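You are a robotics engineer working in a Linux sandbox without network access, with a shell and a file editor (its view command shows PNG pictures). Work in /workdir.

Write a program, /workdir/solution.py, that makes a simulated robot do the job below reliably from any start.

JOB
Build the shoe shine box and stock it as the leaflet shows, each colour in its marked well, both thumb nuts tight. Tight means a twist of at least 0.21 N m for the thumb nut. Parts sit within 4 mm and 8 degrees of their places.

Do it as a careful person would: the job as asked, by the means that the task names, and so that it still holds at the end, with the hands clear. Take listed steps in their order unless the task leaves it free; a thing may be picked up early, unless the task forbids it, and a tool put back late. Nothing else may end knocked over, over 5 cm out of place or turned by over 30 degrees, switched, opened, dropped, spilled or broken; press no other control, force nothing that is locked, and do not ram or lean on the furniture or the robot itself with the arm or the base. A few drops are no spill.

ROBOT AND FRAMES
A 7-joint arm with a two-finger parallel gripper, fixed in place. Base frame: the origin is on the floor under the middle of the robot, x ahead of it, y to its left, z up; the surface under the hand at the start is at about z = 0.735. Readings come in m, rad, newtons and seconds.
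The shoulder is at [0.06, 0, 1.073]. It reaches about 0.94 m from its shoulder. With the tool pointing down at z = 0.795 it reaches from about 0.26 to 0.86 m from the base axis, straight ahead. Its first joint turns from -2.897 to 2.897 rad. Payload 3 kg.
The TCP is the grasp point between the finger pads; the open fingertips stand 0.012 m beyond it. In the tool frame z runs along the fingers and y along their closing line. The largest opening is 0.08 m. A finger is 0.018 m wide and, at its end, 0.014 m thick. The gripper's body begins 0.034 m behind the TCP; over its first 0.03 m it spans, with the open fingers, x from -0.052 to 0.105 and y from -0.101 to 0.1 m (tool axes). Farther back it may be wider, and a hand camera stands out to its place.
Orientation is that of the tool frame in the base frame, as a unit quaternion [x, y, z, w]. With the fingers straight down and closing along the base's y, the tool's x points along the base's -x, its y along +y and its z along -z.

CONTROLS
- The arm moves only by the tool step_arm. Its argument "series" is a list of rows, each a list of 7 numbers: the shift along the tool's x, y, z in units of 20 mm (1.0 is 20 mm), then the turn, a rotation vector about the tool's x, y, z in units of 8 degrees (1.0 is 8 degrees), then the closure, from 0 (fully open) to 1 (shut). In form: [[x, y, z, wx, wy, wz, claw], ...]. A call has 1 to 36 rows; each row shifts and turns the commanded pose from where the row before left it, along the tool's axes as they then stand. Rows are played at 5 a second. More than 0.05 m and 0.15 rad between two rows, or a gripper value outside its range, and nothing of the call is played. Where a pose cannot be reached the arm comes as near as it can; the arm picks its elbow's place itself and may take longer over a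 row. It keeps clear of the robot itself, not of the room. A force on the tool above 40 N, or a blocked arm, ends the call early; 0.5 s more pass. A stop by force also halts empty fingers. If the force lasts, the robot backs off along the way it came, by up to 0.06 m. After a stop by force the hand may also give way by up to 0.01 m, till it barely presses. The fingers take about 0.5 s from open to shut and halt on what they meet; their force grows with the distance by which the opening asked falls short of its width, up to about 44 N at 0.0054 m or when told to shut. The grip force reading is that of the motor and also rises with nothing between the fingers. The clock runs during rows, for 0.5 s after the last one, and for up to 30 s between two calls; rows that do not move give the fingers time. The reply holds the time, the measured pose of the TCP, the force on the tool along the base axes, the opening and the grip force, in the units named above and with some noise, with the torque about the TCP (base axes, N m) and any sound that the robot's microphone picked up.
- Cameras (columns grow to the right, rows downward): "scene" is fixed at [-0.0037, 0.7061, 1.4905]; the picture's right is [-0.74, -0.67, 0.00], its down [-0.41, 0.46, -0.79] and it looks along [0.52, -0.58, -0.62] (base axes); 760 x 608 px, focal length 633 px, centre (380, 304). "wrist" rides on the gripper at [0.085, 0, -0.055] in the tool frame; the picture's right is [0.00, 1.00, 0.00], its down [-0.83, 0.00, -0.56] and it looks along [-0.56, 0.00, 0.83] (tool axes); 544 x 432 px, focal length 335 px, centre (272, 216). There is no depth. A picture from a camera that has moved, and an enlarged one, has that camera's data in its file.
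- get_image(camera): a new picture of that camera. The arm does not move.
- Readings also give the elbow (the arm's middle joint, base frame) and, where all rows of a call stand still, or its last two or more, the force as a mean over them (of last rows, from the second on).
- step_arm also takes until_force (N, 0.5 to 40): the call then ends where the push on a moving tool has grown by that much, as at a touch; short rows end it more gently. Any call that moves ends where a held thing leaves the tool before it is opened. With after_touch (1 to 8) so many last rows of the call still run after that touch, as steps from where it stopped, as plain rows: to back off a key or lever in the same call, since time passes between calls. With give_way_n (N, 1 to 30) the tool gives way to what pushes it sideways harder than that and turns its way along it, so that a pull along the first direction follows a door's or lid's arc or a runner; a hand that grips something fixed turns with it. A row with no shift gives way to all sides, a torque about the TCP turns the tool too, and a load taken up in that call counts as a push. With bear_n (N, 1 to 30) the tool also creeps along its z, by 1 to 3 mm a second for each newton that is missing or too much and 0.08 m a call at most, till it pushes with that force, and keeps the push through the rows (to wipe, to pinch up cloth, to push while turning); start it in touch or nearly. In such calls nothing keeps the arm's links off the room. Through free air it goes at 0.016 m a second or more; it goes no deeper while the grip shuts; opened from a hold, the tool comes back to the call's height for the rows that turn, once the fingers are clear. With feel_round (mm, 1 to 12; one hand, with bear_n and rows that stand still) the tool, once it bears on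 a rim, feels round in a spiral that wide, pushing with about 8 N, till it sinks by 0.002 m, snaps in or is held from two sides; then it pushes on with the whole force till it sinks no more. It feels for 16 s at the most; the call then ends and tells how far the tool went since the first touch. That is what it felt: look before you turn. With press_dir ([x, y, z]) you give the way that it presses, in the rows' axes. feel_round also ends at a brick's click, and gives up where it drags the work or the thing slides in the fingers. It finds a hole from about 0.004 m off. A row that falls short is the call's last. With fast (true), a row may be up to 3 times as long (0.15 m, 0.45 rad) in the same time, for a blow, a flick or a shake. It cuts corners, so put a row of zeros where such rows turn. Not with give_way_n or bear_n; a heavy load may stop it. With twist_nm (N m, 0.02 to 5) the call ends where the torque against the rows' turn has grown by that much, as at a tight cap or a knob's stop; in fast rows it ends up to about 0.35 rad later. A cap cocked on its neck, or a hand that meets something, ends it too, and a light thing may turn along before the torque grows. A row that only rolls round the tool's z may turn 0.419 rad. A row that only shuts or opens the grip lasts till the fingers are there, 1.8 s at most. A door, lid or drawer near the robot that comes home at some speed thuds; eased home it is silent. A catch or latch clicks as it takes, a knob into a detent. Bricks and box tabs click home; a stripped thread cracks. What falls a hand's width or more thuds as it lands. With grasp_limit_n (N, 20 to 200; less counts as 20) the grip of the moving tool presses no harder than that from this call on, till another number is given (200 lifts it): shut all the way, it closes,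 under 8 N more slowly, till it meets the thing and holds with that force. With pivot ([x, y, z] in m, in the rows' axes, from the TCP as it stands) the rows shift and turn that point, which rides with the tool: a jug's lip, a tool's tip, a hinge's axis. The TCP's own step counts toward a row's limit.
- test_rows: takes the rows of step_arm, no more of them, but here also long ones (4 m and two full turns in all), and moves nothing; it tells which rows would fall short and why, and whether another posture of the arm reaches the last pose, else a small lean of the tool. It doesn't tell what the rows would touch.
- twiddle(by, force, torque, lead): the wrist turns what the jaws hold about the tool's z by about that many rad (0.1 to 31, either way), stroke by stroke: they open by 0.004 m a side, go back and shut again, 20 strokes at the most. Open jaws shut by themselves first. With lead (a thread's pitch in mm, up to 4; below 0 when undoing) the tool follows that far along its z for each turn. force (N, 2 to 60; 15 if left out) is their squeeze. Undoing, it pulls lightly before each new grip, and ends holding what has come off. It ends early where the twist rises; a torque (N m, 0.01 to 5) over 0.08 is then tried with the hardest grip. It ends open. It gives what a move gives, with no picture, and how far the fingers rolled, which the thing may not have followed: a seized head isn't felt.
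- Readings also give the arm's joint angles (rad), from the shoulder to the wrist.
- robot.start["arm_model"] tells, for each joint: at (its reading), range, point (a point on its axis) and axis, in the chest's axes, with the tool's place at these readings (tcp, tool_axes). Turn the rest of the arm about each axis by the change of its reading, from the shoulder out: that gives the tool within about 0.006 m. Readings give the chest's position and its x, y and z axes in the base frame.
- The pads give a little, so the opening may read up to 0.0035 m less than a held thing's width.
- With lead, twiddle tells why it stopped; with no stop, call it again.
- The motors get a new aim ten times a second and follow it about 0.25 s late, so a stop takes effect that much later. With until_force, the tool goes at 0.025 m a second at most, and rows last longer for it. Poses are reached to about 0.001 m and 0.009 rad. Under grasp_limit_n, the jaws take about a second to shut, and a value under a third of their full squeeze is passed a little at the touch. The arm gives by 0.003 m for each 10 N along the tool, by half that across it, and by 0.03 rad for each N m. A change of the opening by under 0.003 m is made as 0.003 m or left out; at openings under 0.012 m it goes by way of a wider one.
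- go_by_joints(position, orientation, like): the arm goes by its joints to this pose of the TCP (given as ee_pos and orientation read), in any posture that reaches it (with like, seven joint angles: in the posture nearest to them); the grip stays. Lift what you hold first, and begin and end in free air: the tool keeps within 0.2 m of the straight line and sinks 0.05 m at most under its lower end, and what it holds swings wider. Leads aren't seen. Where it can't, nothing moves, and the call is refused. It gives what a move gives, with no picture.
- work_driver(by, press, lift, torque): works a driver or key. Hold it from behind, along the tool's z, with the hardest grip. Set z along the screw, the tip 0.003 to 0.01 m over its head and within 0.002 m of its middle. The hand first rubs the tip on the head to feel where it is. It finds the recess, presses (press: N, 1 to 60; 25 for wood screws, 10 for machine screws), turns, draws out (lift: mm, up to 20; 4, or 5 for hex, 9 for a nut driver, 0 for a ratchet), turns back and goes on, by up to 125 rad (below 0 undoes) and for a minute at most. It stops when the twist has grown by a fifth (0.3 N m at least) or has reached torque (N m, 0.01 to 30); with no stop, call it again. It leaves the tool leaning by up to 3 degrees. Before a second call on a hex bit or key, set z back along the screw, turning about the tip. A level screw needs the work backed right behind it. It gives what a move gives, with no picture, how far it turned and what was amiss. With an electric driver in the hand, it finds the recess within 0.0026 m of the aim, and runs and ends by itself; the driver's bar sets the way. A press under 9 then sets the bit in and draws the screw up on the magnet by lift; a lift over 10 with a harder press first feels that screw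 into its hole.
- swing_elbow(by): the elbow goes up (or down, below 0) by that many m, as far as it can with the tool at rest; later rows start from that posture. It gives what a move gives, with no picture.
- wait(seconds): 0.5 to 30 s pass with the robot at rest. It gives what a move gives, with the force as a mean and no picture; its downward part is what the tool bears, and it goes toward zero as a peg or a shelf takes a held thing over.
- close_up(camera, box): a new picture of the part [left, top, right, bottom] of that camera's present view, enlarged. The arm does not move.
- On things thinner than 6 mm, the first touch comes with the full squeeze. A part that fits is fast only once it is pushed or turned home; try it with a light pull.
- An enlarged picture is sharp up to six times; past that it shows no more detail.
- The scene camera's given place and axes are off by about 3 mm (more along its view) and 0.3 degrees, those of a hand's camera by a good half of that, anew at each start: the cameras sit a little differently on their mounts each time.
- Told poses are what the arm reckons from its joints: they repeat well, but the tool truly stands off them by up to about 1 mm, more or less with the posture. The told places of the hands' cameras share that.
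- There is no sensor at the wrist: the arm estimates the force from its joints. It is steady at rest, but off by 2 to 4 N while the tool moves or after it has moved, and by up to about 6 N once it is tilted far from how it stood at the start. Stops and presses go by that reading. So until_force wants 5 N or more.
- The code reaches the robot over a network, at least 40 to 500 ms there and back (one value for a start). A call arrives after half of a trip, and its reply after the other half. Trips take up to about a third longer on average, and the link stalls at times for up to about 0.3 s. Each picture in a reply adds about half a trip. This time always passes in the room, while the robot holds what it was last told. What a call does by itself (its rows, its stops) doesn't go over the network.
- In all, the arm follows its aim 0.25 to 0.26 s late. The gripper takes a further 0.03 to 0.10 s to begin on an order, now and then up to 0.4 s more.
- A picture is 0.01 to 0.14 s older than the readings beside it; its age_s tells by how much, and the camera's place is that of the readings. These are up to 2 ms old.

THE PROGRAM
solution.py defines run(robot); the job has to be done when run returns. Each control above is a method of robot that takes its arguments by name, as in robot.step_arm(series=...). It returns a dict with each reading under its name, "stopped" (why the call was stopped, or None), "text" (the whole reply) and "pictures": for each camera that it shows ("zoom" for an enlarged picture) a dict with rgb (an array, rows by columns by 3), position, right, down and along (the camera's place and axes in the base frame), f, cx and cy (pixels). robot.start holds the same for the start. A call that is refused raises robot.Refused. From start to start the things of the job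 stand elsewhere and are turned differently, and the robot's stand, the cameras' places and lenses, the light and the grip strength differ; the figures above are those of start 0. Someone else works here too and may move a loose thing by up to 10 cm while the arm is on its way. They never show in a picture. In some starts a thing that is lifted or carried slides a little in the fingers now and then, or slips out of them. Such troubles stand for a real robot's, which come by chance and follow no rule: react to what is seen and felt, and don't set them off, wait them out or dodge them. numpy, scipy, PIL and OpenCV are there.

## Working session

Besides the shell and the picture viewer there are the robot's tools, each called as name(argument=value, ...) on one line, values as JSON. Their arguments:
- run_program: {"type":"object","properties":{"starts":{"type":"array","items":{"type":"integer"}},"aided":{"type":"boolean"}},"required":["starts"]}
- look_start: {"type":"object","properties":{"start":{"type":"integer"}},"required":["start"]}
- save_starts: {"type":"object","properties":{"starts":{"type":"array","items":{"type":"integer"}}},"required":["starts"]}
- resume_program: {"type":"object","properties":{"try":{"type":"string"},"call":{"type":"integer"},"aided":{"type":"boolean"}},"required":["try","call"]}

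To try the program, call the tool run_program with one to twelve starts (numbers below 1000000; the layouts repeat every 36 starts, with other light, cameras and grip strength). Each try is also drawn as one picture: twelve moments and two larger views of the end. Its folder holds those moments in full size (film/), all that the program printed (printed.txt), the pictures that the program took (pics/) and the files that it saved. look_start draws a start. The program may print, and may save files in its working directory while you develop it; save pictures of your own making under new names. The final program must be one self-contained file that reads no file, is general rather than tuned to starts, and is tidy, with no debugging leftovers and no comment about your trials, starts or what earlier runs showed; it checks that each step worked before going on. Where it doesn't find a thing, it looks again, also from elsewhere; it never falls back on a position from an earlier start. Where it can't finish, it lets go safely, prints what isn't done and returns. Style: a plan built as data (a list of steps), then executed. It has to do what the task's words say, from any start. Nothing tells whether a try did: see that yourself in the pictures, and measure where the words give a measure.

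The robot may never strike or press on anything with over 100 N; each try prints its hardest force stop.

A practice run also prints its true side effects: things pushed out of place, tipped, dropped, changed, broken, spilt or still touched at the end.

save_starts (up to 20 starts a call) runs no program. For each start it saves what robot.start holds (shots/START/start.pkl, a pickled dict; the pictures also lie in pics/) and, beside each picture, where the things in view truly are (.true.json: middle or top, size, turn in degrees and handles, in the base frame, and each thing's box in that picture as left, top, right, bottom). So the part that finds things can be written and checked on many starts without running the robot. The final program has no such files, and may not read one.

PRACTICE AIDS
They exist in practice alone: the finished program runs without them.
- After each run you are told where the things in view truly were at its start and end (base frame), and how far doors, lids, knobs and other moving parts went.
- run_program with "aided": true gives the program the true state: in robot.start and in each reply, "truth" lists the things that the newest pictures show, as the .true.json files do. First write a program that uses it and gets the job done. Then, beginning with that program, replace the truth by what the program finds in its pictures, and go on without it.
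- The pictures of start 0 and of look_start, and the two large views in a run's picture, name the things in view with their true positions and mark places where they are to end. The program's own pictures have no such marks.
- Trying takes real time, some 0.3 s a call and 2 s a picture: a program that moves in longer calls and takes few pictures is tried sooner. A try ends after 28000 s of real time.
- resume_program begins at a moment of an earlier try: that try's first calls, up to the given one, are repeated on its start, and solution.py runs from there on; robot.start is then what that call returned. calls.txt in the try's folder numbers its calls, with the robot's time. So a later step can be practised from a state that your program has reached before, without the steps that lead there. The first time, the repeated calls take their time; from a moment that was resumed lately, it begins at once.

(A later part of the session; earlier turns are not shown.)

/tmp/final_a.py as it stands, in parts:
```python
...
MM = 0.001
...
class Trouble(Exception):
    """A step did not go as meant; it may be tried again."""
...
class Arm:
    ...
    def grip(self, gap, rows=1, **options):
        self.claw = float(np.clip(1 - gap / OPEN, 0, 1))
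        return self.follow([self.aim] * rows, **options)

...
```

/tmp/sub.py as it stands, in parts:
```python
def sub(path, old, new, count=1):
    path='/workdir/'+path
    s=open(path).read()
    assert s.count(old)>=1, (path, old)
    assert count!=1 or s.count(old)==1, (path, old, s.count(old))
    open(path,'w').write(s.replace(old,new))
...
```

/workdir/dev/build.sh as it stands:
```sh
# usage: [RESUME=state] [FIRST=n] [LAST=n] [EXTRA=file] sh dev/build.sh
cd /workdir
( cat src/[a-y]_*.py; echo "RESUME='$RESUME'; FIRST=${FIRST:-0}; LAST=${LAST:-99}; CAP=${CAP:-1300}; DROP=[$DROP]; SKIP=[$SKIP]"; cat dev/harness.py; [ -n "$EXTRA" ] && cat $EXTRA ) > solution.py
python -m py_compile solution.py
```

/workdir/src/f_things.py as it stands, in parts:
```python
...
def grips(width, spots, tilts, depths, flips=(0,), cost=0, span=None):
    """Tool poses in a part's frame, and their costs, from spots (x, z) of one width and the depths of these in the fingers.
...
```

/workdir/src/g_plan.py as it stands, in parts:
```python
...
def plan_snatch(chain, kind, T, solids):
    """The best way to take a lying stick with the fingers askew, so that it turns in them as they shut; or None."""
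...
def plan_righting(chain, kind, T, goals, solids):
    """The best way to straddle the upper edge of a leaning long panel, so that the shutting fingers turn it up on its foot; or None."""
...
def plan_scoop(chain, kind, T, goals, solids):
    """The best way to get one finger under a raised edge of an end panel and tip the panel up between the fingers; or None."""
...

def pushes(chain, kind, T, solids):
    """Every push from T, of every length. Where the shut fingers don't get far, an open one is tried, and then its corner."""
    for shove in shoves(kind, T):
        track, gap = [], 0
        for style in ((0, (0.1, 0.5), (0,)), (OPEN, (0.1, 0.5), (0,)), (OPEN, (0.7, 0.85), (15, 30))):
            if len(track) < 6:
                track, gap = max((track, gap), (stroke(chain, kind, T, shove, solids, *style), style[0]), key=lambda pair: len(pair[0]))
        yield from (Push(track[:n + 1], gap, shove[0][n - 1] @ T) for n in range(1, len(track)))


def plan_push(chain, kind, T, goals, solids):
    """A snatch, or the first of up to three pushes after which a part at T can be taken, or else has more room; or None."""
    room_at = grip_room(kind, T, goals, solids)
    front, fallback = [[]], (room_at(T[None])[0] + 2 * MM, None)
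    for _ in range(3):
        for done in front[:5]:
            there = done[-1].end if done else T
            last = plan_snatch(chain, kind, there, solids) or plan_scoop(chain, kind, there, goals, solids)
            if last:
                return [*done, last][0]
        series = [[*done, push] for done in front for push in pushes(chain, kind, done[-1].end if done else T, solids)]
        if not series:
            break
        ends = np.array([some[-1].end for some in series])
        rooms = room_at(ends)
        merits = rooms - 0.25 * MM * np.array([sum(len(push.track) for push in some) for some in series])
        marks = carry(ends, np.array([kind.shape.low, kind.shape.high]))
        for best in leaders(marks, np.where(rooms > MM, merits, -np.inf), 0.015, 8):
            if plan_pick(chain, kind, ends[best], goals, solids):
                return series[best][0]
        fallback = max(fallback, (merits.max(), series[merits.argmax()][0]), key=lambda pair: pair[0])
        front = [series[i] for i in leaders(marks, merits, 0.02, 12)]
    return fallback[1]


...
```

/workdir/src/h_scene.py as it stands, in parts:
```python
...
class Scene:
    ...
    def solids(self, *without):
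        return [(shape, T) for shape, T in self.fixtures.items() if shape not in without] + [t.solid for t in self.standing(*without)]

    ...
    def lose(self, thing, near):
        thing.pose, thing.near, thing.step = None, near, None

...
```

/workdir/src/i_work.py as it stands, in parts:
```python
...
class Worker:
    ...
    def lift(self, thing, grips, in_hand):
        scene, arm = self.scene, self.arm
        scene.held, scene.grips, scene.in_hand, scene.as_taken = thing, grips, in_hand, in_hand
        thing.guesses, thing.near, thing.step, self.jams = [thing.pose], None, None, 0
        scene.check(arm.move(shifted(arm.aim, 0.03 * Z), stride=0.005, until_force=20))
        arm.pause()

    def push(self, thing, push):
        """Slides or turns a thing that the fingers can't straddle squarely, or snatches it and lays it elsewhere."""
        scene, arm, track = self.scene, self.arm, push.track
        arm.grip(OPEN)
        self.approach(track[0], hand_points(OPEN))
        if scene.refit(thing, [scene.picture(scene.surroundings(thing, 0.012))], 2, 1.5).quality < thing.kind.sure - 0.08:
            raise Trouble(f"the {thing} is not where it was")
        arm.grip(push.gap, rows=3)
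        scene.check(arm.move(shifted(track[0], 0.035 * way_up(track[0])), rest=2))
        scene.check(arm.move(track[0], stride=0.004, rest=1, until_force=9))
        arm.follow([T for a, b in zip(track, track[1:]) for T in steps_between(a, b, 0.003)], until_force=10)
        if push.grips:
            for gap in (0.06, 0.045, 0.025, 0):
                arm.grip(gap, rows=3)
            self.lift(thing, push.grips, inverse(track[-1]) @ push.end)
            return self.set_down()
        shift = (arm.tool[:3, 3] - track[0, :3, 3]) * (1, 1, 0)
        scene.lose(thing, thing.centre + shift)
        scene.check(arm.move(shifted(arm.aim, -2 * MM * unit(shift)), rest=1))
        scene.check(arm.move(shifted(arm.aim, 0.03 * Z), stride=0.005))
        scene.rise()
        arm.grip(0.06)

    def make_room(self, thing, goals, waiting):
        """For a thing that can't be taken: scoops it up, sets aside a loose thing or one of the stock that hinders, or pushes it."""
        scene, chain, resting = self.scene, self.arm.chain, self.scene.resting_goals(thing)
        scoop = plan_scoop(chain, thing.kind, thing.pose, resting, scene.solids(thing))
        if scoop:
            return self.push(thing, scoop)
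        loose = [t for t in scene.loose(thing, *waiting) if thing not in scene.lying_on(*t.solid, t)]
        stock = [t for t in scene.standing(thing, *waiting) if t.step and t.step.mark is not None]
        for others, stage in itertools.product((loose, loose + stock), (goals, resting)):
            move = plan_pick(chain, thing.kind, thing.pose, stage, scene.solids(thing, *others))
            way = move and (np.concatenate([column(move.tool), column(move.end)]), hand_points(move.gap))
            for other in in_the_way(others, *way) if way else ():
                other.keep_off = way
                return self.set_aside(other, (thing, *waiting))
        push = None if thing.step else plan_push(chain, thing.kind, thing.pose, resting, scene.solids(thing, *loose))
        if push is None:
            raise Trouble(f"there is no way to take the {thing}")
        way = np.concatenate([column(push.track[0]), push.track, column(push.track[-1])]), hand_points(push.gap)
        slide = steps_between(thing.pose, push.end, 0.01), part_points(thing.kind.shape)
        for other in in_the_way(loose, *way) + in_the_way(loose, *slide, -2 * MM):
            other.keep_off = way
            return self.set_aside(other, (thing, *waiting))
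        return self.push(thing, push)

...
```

```bash
cd /workdir; cat src/f_things.py; cat dev/harness.py; cat /tmp/c2.py
```

```text
# ---------------------------------------------------------------------------------------------- the things

# A look is one way in which a thing may stand or lie: the piece of it that shows, the attitudes to start from,
# how freely these vary about its three axes, and the paint that shows if it isn't the thing's own.
Look = namedtuple("Look", "shape attitudes sway paint", defaults=[None])


def tipped(degrees, count):
    return np.concatenate([turn(np.outer(around(count), Z)) @ turn(angle * DEG * X) for angle in degrees])


def disc_looks(top, shape, underside):
    return [Look(top, tipped([0], 1), (0, 0, 0)), Look(top, tipped([18], 8), (0.5, 0.5, 0)), Look(top, tipped([45, 70], 12), (1, 1, 0)),
            Look(top, tipped([90], 24), (0, 1, 0)), Look(shape, tipped([90], 24), (0, 1, 0), underside),
            Look(shape, tipped([180], 1), (0, 0, 0), underside), Look(shape, tipped([110, 135, 160], 12), (1, 1, 0), underside)]


def stick_looks(top, shape):
    return [Look(top, tipped([0], 1), (0, 0, 0)), Look(shape, tipped([65, 80, 90], 24), (1, 1, 0)),
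            Look(shape, tipped([20, 45, 115, 145, 180], 12), (1, 1, 0))]


def panel_looks(shape):
    return [Look(shape, tipped([0], 48), (0, 0, 1))]


Grips = namedtuple("Grips", "width span holds costs")


def grips(width, spots, tilts, depths, flips=(0,), cost=0, span=None):
    """Tool poses in a part's frame, and their costs, from spots (x, z) of one width and the depths of these in the fingers.

    The span is the widest place that the fingers pass on their way there.
    """
    spot, tilt, depth, flip = grid(range(len(spots)), tilts, depths, flips)
    x, z = np.array(spots)[spot].T
    poses = flat(x * MM, 0, flip * np.pi, z * MM) @ pose(R=tool_axes(0 * tilt, tilt * DEG)) @ pose(np.outer(-depth * MM, Z))
    costs = np.minimum((tilt / 30) ** 2, 1.5 + np.abs(tilt) / 30) + (x / 45) ** 2 + (depth - min(depths)) / 2.5 + spot / 20
    return Grips(width * MM, (span or width) * MM, poses, cost + costs)


def edge_grips(xs):
    """Grips across the width of a long panel that lies on either face; the farther the fingertips sink past its middle, the better."""
    x, tilt, sink, face, flip = grid(xs, np.array([0, 15, -15, 25, -25, 33, -33, 40, -40]) * DEG, (7, 2.6, 0), (1, -1), (0, 1))
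    frames = flat(x * MM, 0, 0 * x, 26 * MM) @ spin(face * np.pi / 2, X) @ spin(flip * np.pi)
    heights = (12 * np.cos(tilt) + 9 * np.abs(np.sin(tilt)) - sink) * MM
    return Grips(52 * MM, 52 * MM, frames @ pose(np.outer(heights, Z), tool_axes(0 * tilt, tilt)), 4.5 - sink / 3.5 + (x / 70) ** 2)


def rim(spots):
    """Frames at spots (x, z, tilt) on a panel's rim and at their mirror images, with x along the rim and z into the panel."""
    x, z, tilt = np.array(spots).T
    frames = flat(x * MM, 0, 0 * x, z * MM) @ pose(R=tool_axes(0 * x, tilt * DEG))
    return np.concatenate([frames, spin(np.pi) @ frames])


END_RIM = rim([(0, 125, 0), (19, 125, 0), (-49, 90.5, 61), (-41, 105, 61), (-57, 76, 61), (-68.5, 45, 90),
               (0, 0, 180), (18, 0, 180), (36, 0, 180)])
ODD_FEET = {SIDE: rim([(-139, 26, 90)]), DIVIDER: rim([(-70, 26, 90)]), END: rim([(0, 125, 0), (-52.5, 84.5, 61)])}


def rim_grips(frames):
    """Grips on a panel's faces from all round its rim."""
    holds = frames[:, None, None] @ pose(8 * MM * Z) @ spin(np.array([0, 15, -15, 30, -30]) * DEG, Y)[:, None] @ spin(around(2))
    return Grips(8 * MM, 8 * MM, holds.reshape(-1, 4, 4), np.full(len(frames) * 10, 4))


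@dataclass(eq=False)
class Kind:
    """A kind of part. A fit of it counts from the quality sure on.

    Its seat takes it from entry above its place on; it may be let go as much as a drop too high.
    The spare grips serve only to lay it better. If it is round, it comes to lie on its side when let go at one of the lying tilts.
    """
    name: str
    shape: Shape
    looks: list
    sure: float
    grips: list
    entry: float
    drops: tuple = (0,)
    spins: int = 1
    spare_grips: tuple = ()
    lying: tuple = (90,)

    @property
    def panel(self):
        return self.shape in (SIDE, DIVIDER, END)

    @property
    def plate(self):
        """The painted part of a panel."""
        return SIDE_PLATE if self.shape is SIDE else self.shape

    @property
    def round(self):
        return len(self.shape.profile) > 0

    @property
    def twins(self):
        """The turns that leave it as it was."""
        spins = spin(around(self.spins))
        return np.concatenate([spins, spins @ pose(self.shape.high * Z) @ spin(np.pi, Y)]) if self.shape in (SIDE, DIVIDER) else spins

    def upright(self, T):
        """Of the poses that are the same as T, one that stands on its foot as far as any does."""
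        same = T @ self.twins
        return same[np.round(same[:, 2, 2], 3).argmax()]

    def lookalikes(self, T):
        """The pose, and the turned one that has nearly the same outline."""
        middle = pose(self.shape.middle)
        turned = {SIDE: spin(np.pi), REST: spin(np.pi), **dict.fromkeys((TIN, NUT), middle @ spin(np.pi, X) @ inverse(middle))}
        return [T, T @ turned[self.shape]] if self.shape in turned else [T]

    def neighbours(self, T):
        """The poses that a fit at T may have been taken for."""
        ways, middle = level(around(6)), pose(self.shape.middle)
        poses = list(shifted(T, np.concatenate([9 * ways, np.outer((-14, -7, 0, 7, 14), Z)]) * MM))
        if self.panel:
            foot = pose(np.append(place(T, self.shape.middle)[:2], carry(T, self.shape.corners)[:, 2].min()))
            poses += list(foot @ spin(np.array([3, -3, 6, -6, 9, -9]) * DEG, unit(np.cross(Z, T[:3, 1]))) @ inverse(foot) @ T)
            shifts = np.concatenate([np.outer(np.arange(-32, 33, 8), X), np.outer((-7, 7), Y)])
        else:
            poses += list(T @ middle @ pose(R=turn(15 * DEG * ways)) @ inverse(middle))
            shifts = np.outer((-5, 0, 5), Z)
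        return poses + [V for U in self.lookalikes(T) for V in U @ pose(shifts * MM)]

    def leeway(self, millimetres, degrees):
        return [millimetres] * 3 + [degrees, degrees, 0 if self.round else degrees]


ALL_TILTS = np.array([0, *np.outer([10, 20, 30, 40, 50, 60, 75, 90, 105, 120, 135, 155, 180], (1, -1)).ravel()])
SOME_TILTS = ALL_TILTS[:7]
OVERTURNING_TILTS = np.array([*np.outer([127, 135, 145, 160], (1, -1)).ravel(), 180])

TINS = Kind("tin", TIN, disc_looks(LID, TIN, "steel"), 0.55, [grips(44, [(0, 14), (0, 10.5)], ALL_TILTS, (5, 8, 10))],
            7.7 * MM, (0, 3 * MM), 24, [grips(44, [(0, 6)], OVERTURNING_TILTS, (6, 9))], (90, 105))
BOTTLES = Kind("bottle", BOTTLE, stick_looks(BOTTLE, BOTTLE), 0.42,
               [grips(21, [(0, 83)], ALL_TILTS, (3, 7)), grips(30, [(0, 50), (0, 35), (0, 18)], ALL_TILTS[7:], (2, 7), cost=0.5)],
               16 * MM, (0,), 24)
DAUBERS = Kind("dauber", DAUBER, stick_looks(BRUSH, DAUBER), 0.36,
               [grips(24, [(0, 65)], ALL_TILTS, (3, 6, 8)), grips(14, [(0, 40), (0, 25), (0, 12)], ALL_TILTS[9:], (3, 7), cost=2, span=24)],
               16 * MM, (0,), 24)
NUTS = Kind("thumb nut", NUT, disc_looks(NUT, NUT, None), 0.52, [grips(29, [(0, 10.5)], ALL_TILTS, (5, 7, 9))],
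            8 * MM, (0,), 24, [grips(29, [(0, 7), (0, 5)], OVERTURNING_TILTS, (7, 9))], (90, 105))
SIDES = Kind("side panel", SIDE, panel_looks(SIDE), 0.5,
             [grips(8, [(x, z) for z in (36, 43) for x in (24, -24, 34, -34, 46, -46)], SOME_TILTS, (3, 6), (0, 1))],
             54 * MM, (0, 4 * MM), 1,
             (edge_grips((0, 35, -35, 70, -70, 100, -100)),
              grips(8, [(x, 36) for x in (75, -75, 118, -118)], ALL_TILTS[:11], (4,), (0, 1), cost=-1)))
DIVIDERS = Kind("divider", DIVIDER, panel_looks(DIVIDER), 0.5,
                [grips(8, [(x, z) for z in (40, 46) for x in (0, 21, -21)], SOME_TILTS, (3, 7))],
                52 * MM, (0, 4 * MM, 8 * MM, 12 * MM), 2,
                (edge_grips((0, 25, -25, 50, -50)), grips(8, [(50, 36), (-50, 36)], ALL_TILTS[:11], (4,), cost=1)))
ENDS = Kind("end panel", END, panel_looks(END), 0.5,
            [grips(8, [(x, z) for z in (110, 117) for x in (0, 18, -18, 24, -24)], SOME_TILTS, (3, 6))],
            54 * MM, (0, 4 * MM), 2, (rim_grips(END_RIM[:len(END_RIM) // 2]),))
RESTS = Kind("foot rest", REST, [Look(SOLE, tipped([0], 72), (0.5, 0.3, 1)), Look(SOLE, tipped([-60, -30, 30, 60], 36), (3, 1, 1))], 0.48,
             [grips(54, [(x, 6) for x in (0, 20, -20, 45, -45)], SOME_TILTS, (6, 8), (0, 1))], 28 * MM)


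@dataclass(eq=False)
class Thing:
    """One part. Once lost it has no pose and is sought near where it was; once in its seat it has the step that put it there.

    If it has been in the hand's way, it keeps off that way (poses, spheres) when it is set aside.
    """
    kind: Kind
    paint: str
    pose: np.ndarray = None
    near: np.ndarray = None
    step: object = None
    guesses: list = field(default_factory=list)
    misses: list = field(default_factory=list)
    rests: tuple = ()
    keep_off: tuple = ()

    @property
    def solid(self):
        return self.kind.shape, self.pose

    @property
    def centre(self):
        return place(self.pose, self.kind.shape.middle)

    def __str__(self):
        return f"{self.paint} {self.kind.name}"


Find = namedtuple("Find", "merit kind paint pose")


def overlap(shape, T, others):
    """The share of the shape's core that lies inside any of the others (shape, pose)."""
    points = carry(T, shape.skin[::3] - 3.5 * MM * shape.normals[::3])
    return max([np.mean(other.distance(carry(inverse(U), points)) < 0) for other, U in others], default=0)


def in_rack(shape, rack):
    """The poses in which the rack holds a part of this shape."""
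    spots = [(x * MM, y * MM, -10 * MM) for panel, x, y, _ in SLOTS if panel is shape] + [(0, 0, 0)] * (shape is REST)
    return (rack @ pose(np.reshape(spots, (-1, 1, 3))) @ spin(around(2))).reshape(-1, 4, 4)


def on_end_in_rack(shape, rack):
    """The poses in which one pair of the rack's jaws holds a panel on an edge that isn't its foot."""
    spots = np.array([(x + side * out, y, -10) for _, x, y, out in SLOTS for side in (1, -1)]) * MM
    return (rack @ pose(spots[:, None, None]) @ spin(around(2))[:, None] @ inverse(ODD_FEET[shape])).reshape(-1, 4, 4) if shape in ODD_FEET else []


def candidates(survey, thing, known, hints):
    """Rough poses for the thing in the survey, each with its likeness and its look. Till it is lost, two looks will do."""
    kind, spots = thing.kind, {}
    for look in kind.looks[:2 if thing.near is None else None]:
        paint = look.paint or thing.paint
        if paint not in spots:
            spots[paint] = survey.spots(kind.shape, paint, 40)
            for shape, T in known:
                points = carry(inverse(T), spots[paint])
                if shape is LEAFLET:
                    spots[paint] = spots[paint][~np.all([shape.hides(place(inverse(T), v.eye), points, 3 * MM) for v in survey.views], 0)]
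                elif shape is not BASE:
                    spots[paint] = spots[paint][shape.distance(points) > MM]
        if len(spots[paint]):
            yield from zip(*survey.by_paint(look, paint, spots[paint][:14], 3 + (kind is SIDES), hints), itertools.repeat(look))
            if kind.panel:
                yield from zip(*survey.by_cover(kind.plate, paint, spots[paint][:8], 3, known), itertools.repeat(look))


def finds(survey, thing, known, hints):
    """What may be this thing in the survey, apart from the known things (shape, pose).

    Places where it was missed, and those far from where it was lost, count less.
    """
    kind = thing.kind
    for T, likeness, look in candidates(survey, thing, known, hints):
        if likeness > 0.2 and overlap(kind.shape, T, known) < 0.55:
            leeway = kind.leeway(4, 1 if abs(T[2, 2]) > 0.9999 else 6)
            best = max((fit(kind.shape, U, survey.views, leeway, reaches=(4, 3, 2)) for U in kind.lookalikes(T)), key=lambda f: f.quality)
            centre = place(best.pose, kind.shape.middle)
            doubt = 0.2 * min(sum(np.linalg.norm(miss - centre) < 0.03 for miss in thing.misses), 2)
            doubt += 0 if thing.near is None else np.clip(np.linalg.norm((centre - thing.near)[:2]) - 0.15, 0, 0.3)
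            share = survey.share(look.shape, best.pose, look.paint or thing.paint)
            yield Find(likeness + best.quality + 0.5 * share - doubt, kind, thing.paint, best.pose)


def identify(survey, wanted, known, hints):
    """Gives poses to those of the wanted things that the survey shows, the most evident first. Hints gives likely poses for a kind."""
    taken, sorts = [], {(thing.kind, thing.paint): thing for thing in wanted}.values()
    found = [find for thing in sorts for find in finds(survey, thing, known, hints(thing.kind))]
    for merit, kind, paint, T in sorted(found, key=lambda f: -f.merit):
        thing = next((t for t in wanted if t.pose is None and (t.kind, t.paint) == (kind, paint)), None)
        evident = thing and merit > 0.9 - 0.05 * min(len(thing.misses), 4)
        if evident and overlap(kind.shape, T, known) < 0.55 and overlap(kind.shape, T, taken) < 0.05:
            thing.pose = T
            taken.append((kind.shape, T))

import pickle, io, time, traceback, builtins
np.set_printoptions(precision=2, suppress=True, linewidth=170)
_log = None
def log(*a, **k):
    global _log
    if _log is None: _log = open('log.txt', 'w', buffering=1)
    builtins.print(*a, **k, file=_log)
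def print(*a):
    log('!! #%d' % Proxy.me.n, *[str(x)[:260] for x in a])
def say(*a):
    log(*a); builtins.print(*a)
class Proxy:
    def __init__(s, robot, n): s.r, s.n, s.Refused, s.start, s.known, s.inhand, s.scene, s.step = robot, n, robot.Refused, robot.start, [], None, None, 0; Proxy.me = s
    def watch(s, r):
        sc = s.scene
        if 'ee_pos' in r: s.T = pose(r['ee_pos'], Rotation.from_quat(r['orientation']).as_matrix())
        truth = [dict(dict(tilt=0, yaw=0), **t) for t in r.get('truth') or []]
        if not truth or not hasattr(s, 'T'): return
        for name in {t['name'] for t in truth}:
            new = [t for t in truth if t['name'] == name]; old = [t for t in s.known if t['name'] == name]
            while len(old) < (2 if name in ('thumb nut', 'red side panel', 'green end panel') else 1):
                old.append(dict(name=name, centre=None)); s.known.append(old[-1])
            C = np.array([[0.06 if o['centre'] is None else np.linalg.norm(np.subtract(t['centre'], o['centre'])) for o in old] for t in new])
            for i, j in zip(*linear_sum_assignment(np.sqrt(C))):
                t, o = new[i], old[j]
                mine = sc and sc.held and sc.held.kind.name.split()[-1] in name and np.linalg.norm(place(s.T @ sc.in_hand, sc.held.kind.shape.middle) - t['centre']) < 0.04
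                if mine:
                    c = place(inverse(s.T), t['centre']) / MM
                    if s.inhand is None or np.linalg.norm(c - s.inhand) > 1.8:
                        log('   T #%d held %s in tool %s, believed %s tilt %s' % (s.n, name, c.round(1), (place(sc.in_hand, sc.held.kind.shape.middle) / MM).round(1), t['tilt'])); s.inhand = c
                elif o['centre'] is not None and (C[i, j] > 0.004 or abs(t['tilt'] - o['tilt']) > 6):
                    log('   T #%d %s moved %s -> %s tilt %s -> %s yaw %s -> %s (tcp %s)' % (s.n, name, o['centre'], t['centre'], o['tilt'], t['tilt'], o['yaw'], t['yaw'], s.T[:3, 3].round(2)))
                elif o['centre'] is not None: continue
                o.update(t)
        if not (sc and sc.held): s.inhand = None
    def __getattr__(s, name):
        def f(**k):
            s.n += 1
            if s.n > CAP: log('!! CAP'); raise SystemExit
            r = getattr(s.r, name)(**k)
            s.last = r
            extra = [l[:110] for l in r['text'].split('\n') if l.split(':')[0] not in ('time_s','ee_pos','orientation','ft_force','mean force','moment','finger_gap','grip_force','joint angles','elbow','chest position','chest axes', "joints allow a turn about the tool's z of", 'strokes')]
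            if extra and 'ft_force' in r: log('   #%d %s: %s' % (s.n, name, ' / '.join(extra)), r['ft_force'], r['moment'])
            s.watch(r)
            return r
        return f
for _i, _s in enumerate(PLAN): globals()['STEP%d' % _i] = _s
del _s
def _globals(): return {id(v): k for k, v in globals().items() if isinstance(v, (type, Shape, Kind, Step)) and (not isinstance(v, type) or v.__module__ == __name__)}
def save(obj, name):
    G = _globals()
    class P(pickle.Pickler):
        def persistent_id(s, o): return 'robot' if isinstance(o, Proxy) else G.get(id(o))
    with open(name, 'wb') as f: P(f).dump(obj)
def restore(name, robot):
    class U(pickle.Unpickler):
        def persistent_load(s, k): return robot if k == 'robot' else globals()[k]
    return U(open(name, 'rb')).load()
def show(D): return '[%s | %s]' % (' '.join('%.1f' % v for v in D[:3, 3] / MM), ' '.join('%.2f' % v for v in turn_vector(D[:3, :3]) / DEG))
def wrap(cls, name, after, first=None):
    old = getattr(cls, name)
    def new(self, *a, **k):
        before = (self.fixtures.get(BASE), self.in_hand) if cls is Scene else None
        if first: first(self, *a, **k)
        r = old(self, *a, **k)
        if after: after(self, before, r, *a, **k)
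        return r
    setattr(cls, name, new)
def N(): return Proxy.me.n
def overlay(scene, view, items, tag):
    im = view.rgb.copy()
    for shape, T, bl in items:
        p = carry(T, shape.edges(place(inverse(T), view.eye))[0]); p = p[view.shows(p, bl)]
        for u in view.project(p): cv2.circle(im, (int(u[0] * 16), int(u[1] * 16)), 10, (0, 255, 0), -1, cv2.LINE_AA, 4)
    cv2.imwrite('v%04d_%s.jpg' % (view.n, tag), im[..., ::-1], [cv2.IMWRITE_JPEG_QUALITY, 85])
def _pic(s, b, v, *a):
    v.n = N()
    meta = View.__new__(View); meta.__dict__.update(v.__dict__); meta.rgb = None; meta.blurs = {}
    save((meta, s.fixtures, s.things, s.held, s.in_hand, Proxy.me.last.get('truth')), 'p%04d.pkl' % v.n)
wrap(Scene, 'picture', _pic)
def _refit(s, b, f, thing, views, *a, **k):
    log('   #%d refit %s q%.2f n%d %s tilt %.0f' % (N(), thing, f.quality, f.count, show(inverse(thing.pose) @ f.pose), angle_between(f.pose[:3, 2], Z) / DEG))
    for v in views[-2:]: overlay(s, v, [(thing.kind.shape, f.pose, s.blockers(thing))], 'r')
wrap(Scene, 'refit', _refit)
wrap(Scene, 'refit_base', lambda s, b, f, views: log('   #%d base %s q%.2f %s' % (N(), f, fit(BASE, s.base, views, [0] * 6, s.blockers(BASE), (1.2,)).quality, show(inverse(b[0]) @ s.base))))
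def _load(s, b, f, views, *a, **k):
    log('   #%d load q%.2f n%d %s' % (N(), f.quality, f.count, show(inverse(b[1]) @ s.in_hand)))
    overlay(s, views[0], [(s.held.kind.shape, f.pose, []), (BASE, s.base, s.blockers(BASE))], 'l')
wrap(Scene, 'refit_load', _load)
def listing(s): return '; '.join('%s %s' % (t, None if t.pose is None else '%s t%.0f' % ((place(inverse(s.base), t.centre) / MM).round().astype(int), angle_between(t.pose[:3, 2], Z) / DEG)) for t in s.things if not t.step)
wrap(Scene, 'explore', lambda s, *a: log('explored: cpu %.0f' % time.process_time(), 'fixtures', len(s.fixtures), 'mount', show(inverse(s.told_lens) @ s.lens), list(s.marks.values()), '\n   ', listing(s)))
_identify = identify
def identify(survey, wanted, *a):
    _identify(survey, wanted, *a)
    log('   #%d identify' % N(), ['%s %s' % (t, None if t.pose is None else '%s t%.0f' % (t.centre, angle_between(t.pose[:3, 2], Z) / DEG)) for t in wanted] if len(wanted) < 4 else '')
def _locate(s, b, f, thing, views):
    log('   #%d locate %s q%.2f n%d %s tilt %.0f' % (N(), thing, f.quality, f.count, show(inverse(thing.pose) @ f.pose), angle_between(f.pose[:3, 2], Z) / DEG))
    for v in views[-2:]: overlay(s, v, [(thing.kind.shape, f.pose, s.blockers(thing))], 'r')
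wrap(Scene, 'locate', _locate)
wrap(Scene, 'lose', None, lambda s, t, near: log('!! #%d lost %s near %s' % (N(), t, near)))
wrap(Worker, 'settle', lambda s, b, r, goal, *a: log('   #%d settled %s' % (N(), show(inverse(goal) @ s.arm.tool))))
wrap(Worker, 'stir', lambda s, b, r, *a: log('   #%d stirred %s force %s' % (N(), show(inverse(s.scene.base) @ s.scene.load), s.arm.force)))
wrap(Worker, 'take', lambda s, *a: log('   #%d gap %.1f' % (N(), s.arm.gap / MM)),
     lambda s, t, move, *a: log('!  #%d take %s cost %.1f gap %.0f hold %s tool z %s' % (N(), t, move.cost, move.gap / MM, show(move.hold @ spin(np.pi, Y)), move.tool[:3, 2])))
wrap(Worker, 'release', None, lambda s: log('   #%d release at %s force %s' % (N(), show(inverse(s.scene.base) @ s.scene.load), s.arm.force)))
wrap(Worker, 'set_aside', None, lambda s, t, *a: log('!! #%d set aside %s' % (N(), t)))
wrap(Worker, 'push', None, lambda s, t, p: log('!! #%d push %s gap %.0f n %d move %s' % (N(), t, p.gap / MM, len(p.track), show(inverse(s.scene.base) @ p.end @ inverse(t.pose) @ s.scene.base))))
wrap(Worker, 'lift', lambda s, *a: log('   #%d lifted gap %.1f' % (N(), s.arm.gap / MM)), lambda s, *a: log('   #%d shut gap %.1f force %s' % (N(), s.arm.gap / MM, s.arm.force)))
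wrap(Worker, 'make_room', None, lambda s, t, *a: (save(s, 's%04d.pkl' % N()), log('!! #%d make room %s' % (N(), t))))
wrap(Worker, 'set_down', None, lambda s, *a: log('!! #%d set down %s' % (N(), s.scene.held)))
wrap(Worker, 'advance', None, lambda s, t, *a: (save(s, 'a%04d.pkl' % N()), log('   #%d advance %s at %s cpu %.0f' % (N(), t, show(inverse(s.scene.base) @ t.pose), time.process_time()))))
wrap(Worker, 'withstands', lambda s, b, r: log('   #%d withstands %s gap %.1f' % (N(), r, s.arm.gap / MM)))
wrap(Worker, 'straddle', lambda s, b, r, nut, *a: log('   #%d nut at %s' % (N(), show(inverse(s.scene.base) @ nut.pose))))
_travel = Scene.travel
def travel(s, q):
    P = Proxy.me
    if s.held and P.step in DROP:
        DROP.remove(P.step); arm = s.arm
        rng = np.random.default_rng(int(abs(arm.q[0]) * 1e5))
        stops = [arm.q, *route(arm.chain, arm.q, q, s.spheres(), s.solids(), s.floor)]
        way = arm.chain.forward(np.concatenate([np.linspace(a, b, 6)[1:] for a, b in zip(stops, stops[1:])]))[0]
        way = [T for a, b in zip([arm.aim, *way], way) for T in steps_between(a, b, 0.035)]
        k = rng.integers(0, len(way)); way = (way + [way[-1]] * 4)[:k + 5]
        arm.follow(way[:max(0, k - 6)]); rows = []
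        for i in range(max(0, k - 6), len(way)):
            step = inverse(arm.aim) @ way[i]; arm.aim = way[i]
            rows.append([*(step[:3, 3] / 0.02).tolist(), *(turn_vector(step[:3, :3]) / (8 * DEG)).tolist(), 1.0 if i < k else max(0, 1 - (s.grips.width + 0.008) / OPEN)])
        arm.call('step_arm', series=rows); arm.grip(0, rows=3)
        log('!! #%d FORCED DROP of %s at %s' % (N(), s.held, (place(inverse(s.base), way[k][:3, 3]) / MM).round()))
    _travel(s, q)
Scene.travel = travel
def _attempt(s, step):
    if PLAN.index(step) >= LAST: raise SystemExit
    save(s, 's%04d.pkl' % N())
    if Proxy.me.start.get('truth') is not None and PLAN.index(step): s.arm.robot.get_image(camera='scene')
    Proxy.me.step = PLAN.index(step)
    log('STEP %d %s %s call %d cpu %.0f' % (PLAN.index(step), s.scene.marks.get(step, ''), step.name, N(), time.process_time()))
wrap(Worker, 'attempt', None, _attempt)
def run(robot):
    robot = Proxy(robot, 0)
    if RESUME:
        global FIRST, LAST, SKIP
        options = []
        for spec in RESUME.split():
            run_, start_, n_, *rest = spec.split(':'); path = '/workdir/runs/%s_start%s/s%04d.pkl' % (run_, start_, int(n_))
            w = restore(path, robot); options.append((np.abs(w.arm.q - robot.start['joint angles']).max(), int(n_), rest, w))
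        off, robot.n, rest, worker = min(options, key=lambda o: o[0]); log('resumed', off)
        if rest: FIRST, LAST = map(int, rest[:2])
    else:
        worker = Worker(Scene(Arm(robot), [Thing(k, p) for k, ps in STOCK.items() for p in ps]))
    robot.scene = worker.scene
    plan = [s for i, s in enumerate(PLAN) if i == 0 or (i >= FIRST and i not in SKIP)]
    try: worker.carry_out(plan)
    except SystemExit: pass
    except Exception: log(traceback.format_exc()); builtins.print('CRASH')
    save(worker, 's%04d.pkl' % N())
    say('left', [PLAN.index(s) for s in worker.undone(plan) if PLAN.index(s) < LAST], 'calls', N(), 'cpu %.0f' % time.process_time())
exec(open('/tmp/m1.py').read().split("if __name__")[0])
ims=[]
for r,n,kind in (('062_158',950,DIVIDERS),('062_163',715,SIDES),('062_159',835,DIVIDERS)):
    w=adv(r,n); sc=w.scene; t=[t for t in sc.things if t.kind is kind and not t.step][0]; t0=time.time()
    p=plan_righting(w.arm.chain,kind,t.pose,sc.resting_goals(t),sc.solids(t))
    print(r,p and (p.gap,show(inverse(p.end)@p.track[0]@spin(np.pi,Y)),angle_between(p.end[:3,2],Z)/DEG),'%.0fs'%(time.time()-t0))
    ims.append(topview(sc,hand(p.track[0],p.gap) if p else (),scale=0.9))
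sheet(ims,2)
```

```bash
cd /workdir; cat > /tmp/e1.py <<'EOF'
import sys; sys.path.insert(0,'/tmp')
from sub import *
sub('src/i_work.py', """            for gap in (0.06, 0.045, 0.025, 0):
                arm.grip(gap, rows=3)
            self.lift(""", """            for gap in [gap for gap in (0.06, 0.045, 0.025, 0) if gap < push.gap]:
                arm.grip(gap, rows=3)
            if not -5 * MM < arm.gap - push.grips.width < push.grips.span - push.grips.width + 3 * MM:
                arm.grip(push.gap, rows=3)
                scene.lose(thing, thing.centre)
                raise Trouble(f"the fingers did not get hold of the {thing}")
            self.lift(""")
sub('src/i_work.py', """        scoop = plan_scoop(chain, thing.kind, thing.pose, resting, scene.solids(thing))
        if scoop:
            return self.push(thing, scoop)
""", """        tipping = plan_tipping(chain, thing.kind, thing.pose, resting, scene.solids(thing))
        if tipping:
            return self.push(thing, tipping)
""")
sub('src/i_work.py', "For a thing that can't be taken: scoops it up, sets aside", "For a thing that can't be taken: tips it up, sets aside")
sub('src/g_plan.py', """def pushes(chain, kind, T, solids):""", """def plan_tipping(*situation):
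    return plan_scoop(*situation) or plan_righting(*situation)


def pushes(chain, kind, T, solids):""")
sub('src/g_plan.py', "plan_snatch(chain, kind, there, solids) or plan_scoop(chain, kind, there, goals, solids)", "plan_snatch(chain, kind, there, solids) or plan_tipping(chain, kind, there, goals, solids)")
EOF
python /tmp/e1.py; ls runs/062_start158/s0*.pkl runs/062_start163/s0*.pkl runs/062_start160/s0*.pkl runs/062_start161/s0*.pkl | tr '\n' ' '; grep -n '!!\|STEP' runs/062_start160/log.txt | cut -c1-170 | head -60;  grep -n '!!\|STEP' runs/062_start161/log.txt | cut -c1-170 | head -70
RESUME="062:158:950:12:13 062:163:715:11:12" CAP=1500 sh dev/build.sh
```

```text
runs/062_start158/s0000.pkl runs/062_start158/s0047.pkl runs/062_start158/s0072.pkl runs/062_start158/s0126.pkl runs/062_start158/s0151.pkl runs/062_start158/s0336.pkl runs/062_start158/s0459.pkl runs/062_start158/s0504.pkl runs/062_start158/s0540.pkl runs/062_start158/s0574.pkl runs/062_start158/s0647.pkl runs/062_start158/s0687.pkl runs/062_start158/s0710.pkl runs/062_start158/s0768.pkl runs/062_start158/s0808.pkl runs/062_start158/s0815.pkl runs/062_start158/s0855.pkl runs/062_start158/s0896.pkl runs/062_start158/s0919.pkl runs/062_start158/s0950.pkl runs/062_start158/s0963.pkl runs/062_start158/s0976.pkl runs/062_start158/s0989.pkl runs/062_start160/s0000.pkl runs/062_start160/s0049.pkl runs/062_start160/s0074.pkl runs/062_start160/s0229.pkl runs/062_start160/s0375.pkl runs/062_start160/s0506.pkl runs/062_start160/s0646.pkl runs/062_start160/s0774.pkl runs/062_start160/s0878.pkl runs/062_start160/s0967.pkl runs/062_start161/s0000.pkl runs/062_start161/s0047.pkl runs/062_start161/s0080.pkl runs/062_start161/s0113.pkl runs/062_start161/s0138.pkl runs/062_start161/s0169.pkl runs/062_start161/s0204.pkl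 runs/062_start161/s0239.pkl runs/062_start161/s0305.pkl runs/062_start161/s0327.pkl runs/062_start161/s0347.pkl runs/062_start161/s0382.pkl runs/062_start161/s0417.pkl runs/062_start161/s0435.pkl runs/062_start161/s0454.pkl runs/062_start161/s0489.pkl runs/062_start161/s0524.pkl runs/062_start161/s0597.pkl runs/062_start161/s0685.pkl runs/062_start161/s0688.pkl runs/062_start161/s0691.pkl runs/062_start161/s0706.pkl runs/062_start163/s0000.pkl runs/062_start163/s0047.pkl runs/062_start163/s0084.pkl runs/062_start163/s0119.pkl runs/062_start163/s0154.pkl runs/062_start163/s0177.pkl runs/062_start163/s0208.pkl runs/062_start163/s0217.pkl runs/062_start163/s0229.pkl runs/062_start163/s0270.pkl runs/062_start163/s0365.pkl runs/062_start163/s0438.pkl runs/062_start163/s0478.pkl runs/062_start163/s0569.pkl runs/062_start163/s0611.pkl runs/062_start163/s0618.pkl runs/062_start163/s0662.pkl runs/062_start163/s0684.pkl runs/062_start163/s0715.pkl runs/062_start163/s0728.pkl runs/062_start163/s0741.pkl runs/062_start163/s0754.pkl runs/062_start163/s0767.pkl runs/062_start163/s0780.pkl runs/062_start163/s0793.pkl runs/062_start163/s0796.pkl 1:STEP 0  finding the base and the parts call 0 cpu 3
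7:STEP 1 cream a tin into its well call 50 cpu 32
22:!! #73 FORCED DROP of cream tin at [149. 179. 224.]
23:!! #74 lost cream tin near [0.51 0.36 0.94]
24:!! #74 a tin into its well: the cream tin has left the fingers
25:STEP 1 cream a tin into its well call 75 cpu 40
29:!! #96 lost cream tin near [0.51 0.36 0.94]
33:!! #105 lost cream tin near [0.51 0.36 0.94]
37:!! #123 lost cream tin near [0.51 0.36 0.94]
41:!! #132 lost cream tin near [0.51 0.36 0.94]
47:!! #168 lost cream tin near [0.51 0.36 0.94]
51:!! #174 lost cream tin near [0.51 0.36 0.94]
56:!! #201 lost cream tin near [0.51 0.36 0.94]
60:!! #210 lost cream tin near [0.51 0.36 0.94]
63:!! #229 a tin into its well: the cream tin is nowhere to be seen
64:STEP 1 cream a tin into its well call 230 cpu 76
68:!! #251 lost cream tin near [0.51 0.36 0.94]
72:!! #260 lost cream tin near [0.51 0.36 0.94]
76:!! #278 lost cream tin near [0.51 0.36 0.94]
80:!! #287 lost cream tin near [0.51 0.36 0.94]
84:!! #302 lost cream tin near [0.51 0.36 0.94]
92:!! #347 lost cream tin near [0.51 0.36 0.94]
96:!! #356 lost cream tin near [0.51 0.36 0.94]
99:!! #375 a tin into its well: the cream tin is nowhere to be seen
100:STEP 1 cream a tin into its well call 376 cpu 111
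104:!! #397 lost cream tin near [0.51 0.36 0.94]
108:!! #406 lost cream tin near [0.51 0.36 0.94]
114:!! #442 lost cream tin near [0.51 0.36 0.94]
121:!! #478 lost cream tin near [0.51 0.36 0.94]
125:!! #487 lost cream tin near [0.51 0.36 0.94]
128:!! #506 a tin into its well: the cream tin is nowhere to be seen
129:STEP 1 cream a tin into its well call 507 cpu 142
133:!! #528 lost cream tin near [0.51 0.36 0.94]
137:!! #537 lost cream tin near [0.51 0.36 0.94]
144:!! #582 lost cream tin near [0.51 0.36 0.94]
148:!! #591 lost cream tin near [0.51 0.36 0.94]
153:!! #618 lost cream tin near [0.51 0.36 0.94]
159:!! #646 lost cream tin near [0.51 0.36 0.94]
161:!! #646 a tin into its well: the cream tin is nowhere to be seen
162:STEP 1 cream a tin into its well call 647 cpu 174
166:!! #668 lost cream tin near [0.51 0.36 0.94]
170:!! #677 lost cream tin near [0.51 0.36 0.94]
175:!! #701 lost cream tin near [0.51 0.36 0.94]
181:!! #728 lost cream tin near [0.51 0.36 0.94]
185:!! #737 lost cream tin near [0.51 0.36 0.94]
190:!! #774 a tin into its well: the cream tin is nowhere to be seen
191:STEP 1 cream a tin into its well call 775 cpu 204
195:!! #796 lost cream tin near [0.51 0.36 0.94]
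201:!! #823 lost cream tin near [0.51 0.36 0.94]
209:!! #878 a tin into its well: the cream tin is nowhere to be seen
210:STEP 1 cream a tin into its well call 879 cpu 228
220:!! #964 a tin into its well: the cream tin is nowhere to be seen
221:!! #967 Not done: a tin into its well; a tin into its well; a tin into its well; a bottle into its well; a bottle into its well; a dauber into its well; a dauber into
1:STEP 0  finding the base and the parts call 0 cpu 3
6:STEP 1 cream a tin into its well call 48 cpu 32
30:STEP 2 brown a tin into its well call 81 cpu 39
54:STEP 3 black a tin into its well call 114 cpu 44
70:!! #137 FORCED DROP of black tin at [ 194. -137.  219.]
71:!! #138 lost black tin near [0.48 0.16 0.94]
72:!! #138 a tin into its well: the black tin has left the fingers
73:STEP 3 black a tin into its well call 139 cpu 51
80:!! #169 make room black tin
81:!! #169 set aside blue bottle
95:!! #185 set down blue bottle
102:!! #204 make room black tin
103:!! #204 set aside white bottle
117:!! #220 set down white bottle
124:!! #239 make room black tin
125:!! #239 set aside brown dauber
139:!! #255 set down brown dauber
155:!! #284 set down black tin
164:!! #305 make room black tin
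165:!! #305 set aside white bottle
179:!! #321 set down white bottle
184:!! #327 lost white bottle near [0.59 0.03 0.9 ]
185:!! #327 a tin into its well: the white bottle has left the fingers
186:STEP 3 black a tin into its well call 328 cpu 181
193:!! #347 make room black tin
194:!! #347 set aside white bottle
208:!! #363 set down white bottle
215:!! #382 make room black tin
216:!! #382 set aside white bottle
230:!! #398 set down white bottle
238:!! #417 make room black tin
239:!! #417 set aside white bottle
253:!! #433 set down white bottle
257:!! #435 lost white bottle near [0.59 0.03 0.86]
258:!! #435 a tin into its well: the white bottle has left the fingers
259:STEP 3 black a tin into its well call 436 cpu 393
266:!! #454 make room black tin
267:!! #454 set aside white bottle
281:!! #470 set down white bottle
288:!! #489 make room black tin
289:!! #489 set aside white bottle
303:!! #505 set down white bottle
311:!! #524 make room black tin
312:!! #524 set aside white bottle
326:!! #540 set down white bottle
343:!! #569 set down black tin
359:!! #597 lost black tin near [0.59 0.03 0.78]
360:!! #597 a tin into its well: the black tin has left the fingers
362:STEP 3 black a tin into its well call 598 cpu 679
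366:!! #611 lost black tin near [0.59 0.03 0.78]
382:!! #648 set down black tin
401:!! #685 a tin into its well: there is no clear way for the arm
402:STEP 3 black a tin into its well call 686 cpu 718
404:!! #688 a tin into its well: there is no clear way for the arm
405:STEP 3 black a tin into its well call 689 cpu 719
407:!! #691 a tin into its well: there is no clear way for the arm
408:STEP 3 black a tin into its well call 692 cpu 720
410:!! #694 a tin into its well: there is no clear way for the arm
411:!! #695 set down black tin
416:!! #706 Not done: a tin into its well; a bottle into its well; a bottle into its well; a dauber into its well; a dauber into its well; a dauber into its well; checkin
```

resume_program(try="062_start158", call=950)

```text
start 158: the program ran to its end; ended at 1606 s after 84 calls; force stops 0; side effects: none; picture: runs/065_start158/film.png
truly, at the start (base frame, m): shine box base middle [0.485, 0.307, 0.818], turned -46.0 degrees; green end panel middle [0.128, 0.555, 0.805], turned 41.0 degrees; red side panel middle [0.292, 0.489, 0.769], turned 41.0 degrees; green end panel middle [0.247, 0.66, 0.805], turned 41.0 degrees; red side panel middle [0.322, 0.455, 0.769], turned 41.0 degrees; yellow divider middle [0.266, 0.519, 0.769], turned 41.0 degrees; foot rest middle [0.226, 0.564, 0.762], turned 41.0 degrees; black polish tin middle [0.763, -0.078, 0.752], turned 113.0 degrees; black dauber middle [0.782, 0.037, 0.787], turned -73.0 degrees; brown polish tin middle [0.761, 0.197, 0.753], turned -69.0 degrees; brown dauber middle [0.899, 0.086, 0.787], turned -19.0 degrees; cream polish tin middle [0.643, -0.014, 0.753], turned -45.0 degrees; cream dauber middle [0.687, -0.142, 0.779], turned -8.0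 degrees; blue bottle middle [0.62, 0.201, 0.762], turned -16.0 degrees; white bottle middle [0.783, 0.127, 0.789], turned 179.0 degrees; thumb nut middle [0.581, 0.098, 0.751], turned -2.0 degrees
truly, at the end (base frame, m): shine box base middle [0.485, 0.307, 0.818], turned -46.0 degrees; green end panel middle [0.128, 0.555, 0.805], turned 41.0 degrees; red side panel middle [0.432, 0.258, 0.775], turned -46.0 degrees; green end panel middle [0.247, 0.66, 0.805], turned 41.0 degrees; red side panel middle [0.537, 0.357, 0.775], turned 133.0 degrees; yellow divider middle [0.484, 0.306, 0.775], turned 43.0 degrees; foot rest middle [0.226, 0.564, 0.762], turned 41.0 degrees; black polish tin middle [0.484, 0.254, 0.773], turned 173.0 degrees; black dauber middle [0.428, 0.305, 0.793], turned 1.0 degrees; brown polish tin middle [0.537, 0.304, 0.773], turned -117.0 degrees; brown dauber middle [0.458, 0.335, 0.793], turned 144.0 degrees; cream polish tin middle [0.545, 0.243, 0.773], turned 64.0 degrees; cream dauber middle [0.49, 0.364, 0.793], turned -48.0 degrees; blue bottle middle [0.399, 0.348, 0.795], turned -38.0 degrees; white bottle middle [0.45, 0.394, 0.795], turned 178.0 degrees; thumb nut middle [0.581, 0.098, 0.751], turned -2.0 degrees
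left [] calls 1034 cpu 14
```

resume_program(try="062_start163", call=715)

```text
start 163: the program ran to its end; ended at 1362 s after 86 calls; force stops 0; side effects: none; picture: runs/066_start163/film.png
truly, at the start (base frame, m): shine box base middle [0.507, 0.452, 0.818], turned -43.0 degrees; green end panel middle [0.122, 0.669, 0.805], turned 45.0 degrees; red side panel middle [0.29, 0.615, 0.769], turned 45.0 degrees; green end panel middle [0.233, 0.782, 0.805], turned 45.0 degrees; red side panel middle [0.322, 0.583, 0.769], turned 45.0 degrees; yellow divider middle [0.262, 0.643, 0.769], turned 45.0 degrees; foot rest middle [0.219, 0.685, 0.762], turned 45.0 degrees; black polish tin middle [0.768, 0.122, 0.753], turned 106.0 degrees; black dauber middle [0.647, 0.276, 0.787], turned -15.0 degrees; brown polish tin middle [0.605, 0.132, 0.753], turned -117.0 degrees; brown dauber middle [0.719, 0.199, 0.787], turned 137.0 degrees; cream polish tin middle [0.89, 0.206, 0.753], turned 11.0 degrees; cream dauber middle [0.774, 0.367, 0.787], turned 48.0 degrees; blue bottle middle [0.718, 0.445, 0.75], turned -139.0 degrees; white bottle middle [0.687, 0.139, 0.789], turned 30.0 degrees; thumb nut middle [0.628, 0.062, 0.744], turned 80.0 degrees
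truly, at the end (base frame, m): shine box base middle [0.506, 0.452, 0.818], turned -43.0 degrees; green end panel middle [0.122, 0.669, 0.805], turned 46.0 degrees; red side panel middle [0.457, 0.398, 0.775], turned -43.0 degrees; green end panel middle [0.233, 0.782, 0.805], turned 45.0 degrees; red side panel middle [0.555, 0.505, 0.775], turned 137.0 degrees; yellow divider middle [0.262, 0.643, 0.769], turned 45.0 degrees; foot rest middle [0.219, 0.685, 0.762], turned 45.0 degrees; black polish tin middle [0.51, 0.4, 0.773], turned 19.0 degrees; black dauber middle [0.45, 0.446, 0.793], turned 61.0 degrees; brown polish tin middle [0.559, 0.454, 0.773], turned -68.0 degrees; brown dauber middle [0.478, 0.478, 0.793], turned -103.0 degrees; cream polish tin middle [0.57, 0.392, 0.773], turned -93.0 degrees; cream dauber middle [0.507, 0.508, 0.793], turned 29.0 degrees; blue bottle middle [0.418, 0.487, 0.795], turned -177.0 degrees; white bottle middle [0.464, 0.537, 0.795], turned -123.0 degrees; thumb nut middle [0.628, 0.061, 0.744], turned 79.0 degrees
left [] calls 801 cpu 13
```

```bash
cd /workdir; grep -n '!\|STEP\|gap\|load' runs/065_start158/log.txt | cut -c1-170 | head -30;  grep -n '!\|STEP\|gap\|load' runs/066_start163/log.txt | cut -c1-170 | head -30; cat /tmp/x9.py
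RESUME="062:160:74:1:2 062:161:138:3:4" CAP=900 sh dev/build.sh
```

```text
2:STEP 12  the divider between the cleats call 950 cpu 3
7:!! #968 make room yellow divider
8:!! #968 push yellow divider gap 80 n 1 move [-32.2 1.5 -98.4 | 1.43 35.97 0.08]
10:   #979 shut gap 7.6 force [-1.82  1.61  1.5 ]
11:   #981 lifted gap 7.4
12:!! #981 set down yellow divider
13:   #982 load q0.84 n31 [0.1 0.3 -0.6 | -0.00 -0.15 0.19]
14:   #986 load q0.74 n32 [-0.9 -0.1 -0.6 | 0.00 1.21 0.02]
21:!  #999 take yellow divider cost 5.2 gap 22 hold [21.0 0.0 49.0 | 0.00 -0.00 0.00] tool z [-0.  0. -1.]
26:   #1007 shut gap 7.4 force [-0.16 -1.68  1.08]
27:   #1009 lifted gap 7.4
28:   #1009 gap 7.4
29:   #1010 load q0.71 n33 [0.0 -0.1 -0.0 | 0.00 -0.00 0.10]
30:   #1016 load q0.82 n33 [0.0 0.1 -0.0 | -0.00 -0.00 -0.01]
31:   #1017 load q0.83 n33 [0.0 -0.0 -0.0 | -0.00 -0.00 -0.01]
33:   #1019 load q0.86 n33 [-0.0 0.0 0.0 | -0.00 0.00 -0.00]
2:STEP 11  the near side panel, cleats inward call 715 cpu 2
7:!! #733 make room red side panel
8:!! #733 push red side panel gap 80 n 1 move [-3.0 0.8 43.9 | -2.92 -11.64 0.02]
10:   #744 shut gap 7.8 force [ 1.01 -5.65  2.37]
11:   #746 lifted gap 7.8
12:!! #746 set down red side panel
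13:   #747 load q0.83 n45 [0.4 -0.0 -2.5 | -0.00 0.65 0.07]
14:   #753 load q0.86 n45 [-0.0 -0.0 0.2 | -0.00 -0.13 -0.01]
21:!  #766 take red side panel cost 7.0 gap 22 hold [48.1 0.0 48.6 | 0.00 20.00 0.00] tool z [-0.24 -0.24 -0.94]
26:   #774 shut gap 7.4 force [ 0.74 -1.65  3.81]
27:   #776 lifted gap 7.4
28:   #776 gap 7.4
29:   #777 load q0.76 n49 [0.0 -0.3 -0.0 | -0.00 -0.00 0.07]
30:   #781 load q0.75 n49 [0.0 -0.1 0.0 | 0.00 0.00 0.04]
31:   #782 load q0.75 n49 [0.0 -0.0 0.0 | 0.00 0.00 0.03]
33:   #784 load q0.66 n49 [0.0 0.1 0.0 | -0.00 -0.00 -0.02]
_run = run
def run(robot):
    rng = np.random.default_rng(int(robot.start['pictures']['wrist']['rgb'].astype(np.int64).sum()) % 1000003)
    DROP[:] = rng.choice([1, 2, 3, 4, 5, 6, 7, 8, 10, 11, 12, 13, 14, 16, 17, 19], 5, replace=False).tolist()
    _run(robot)
```

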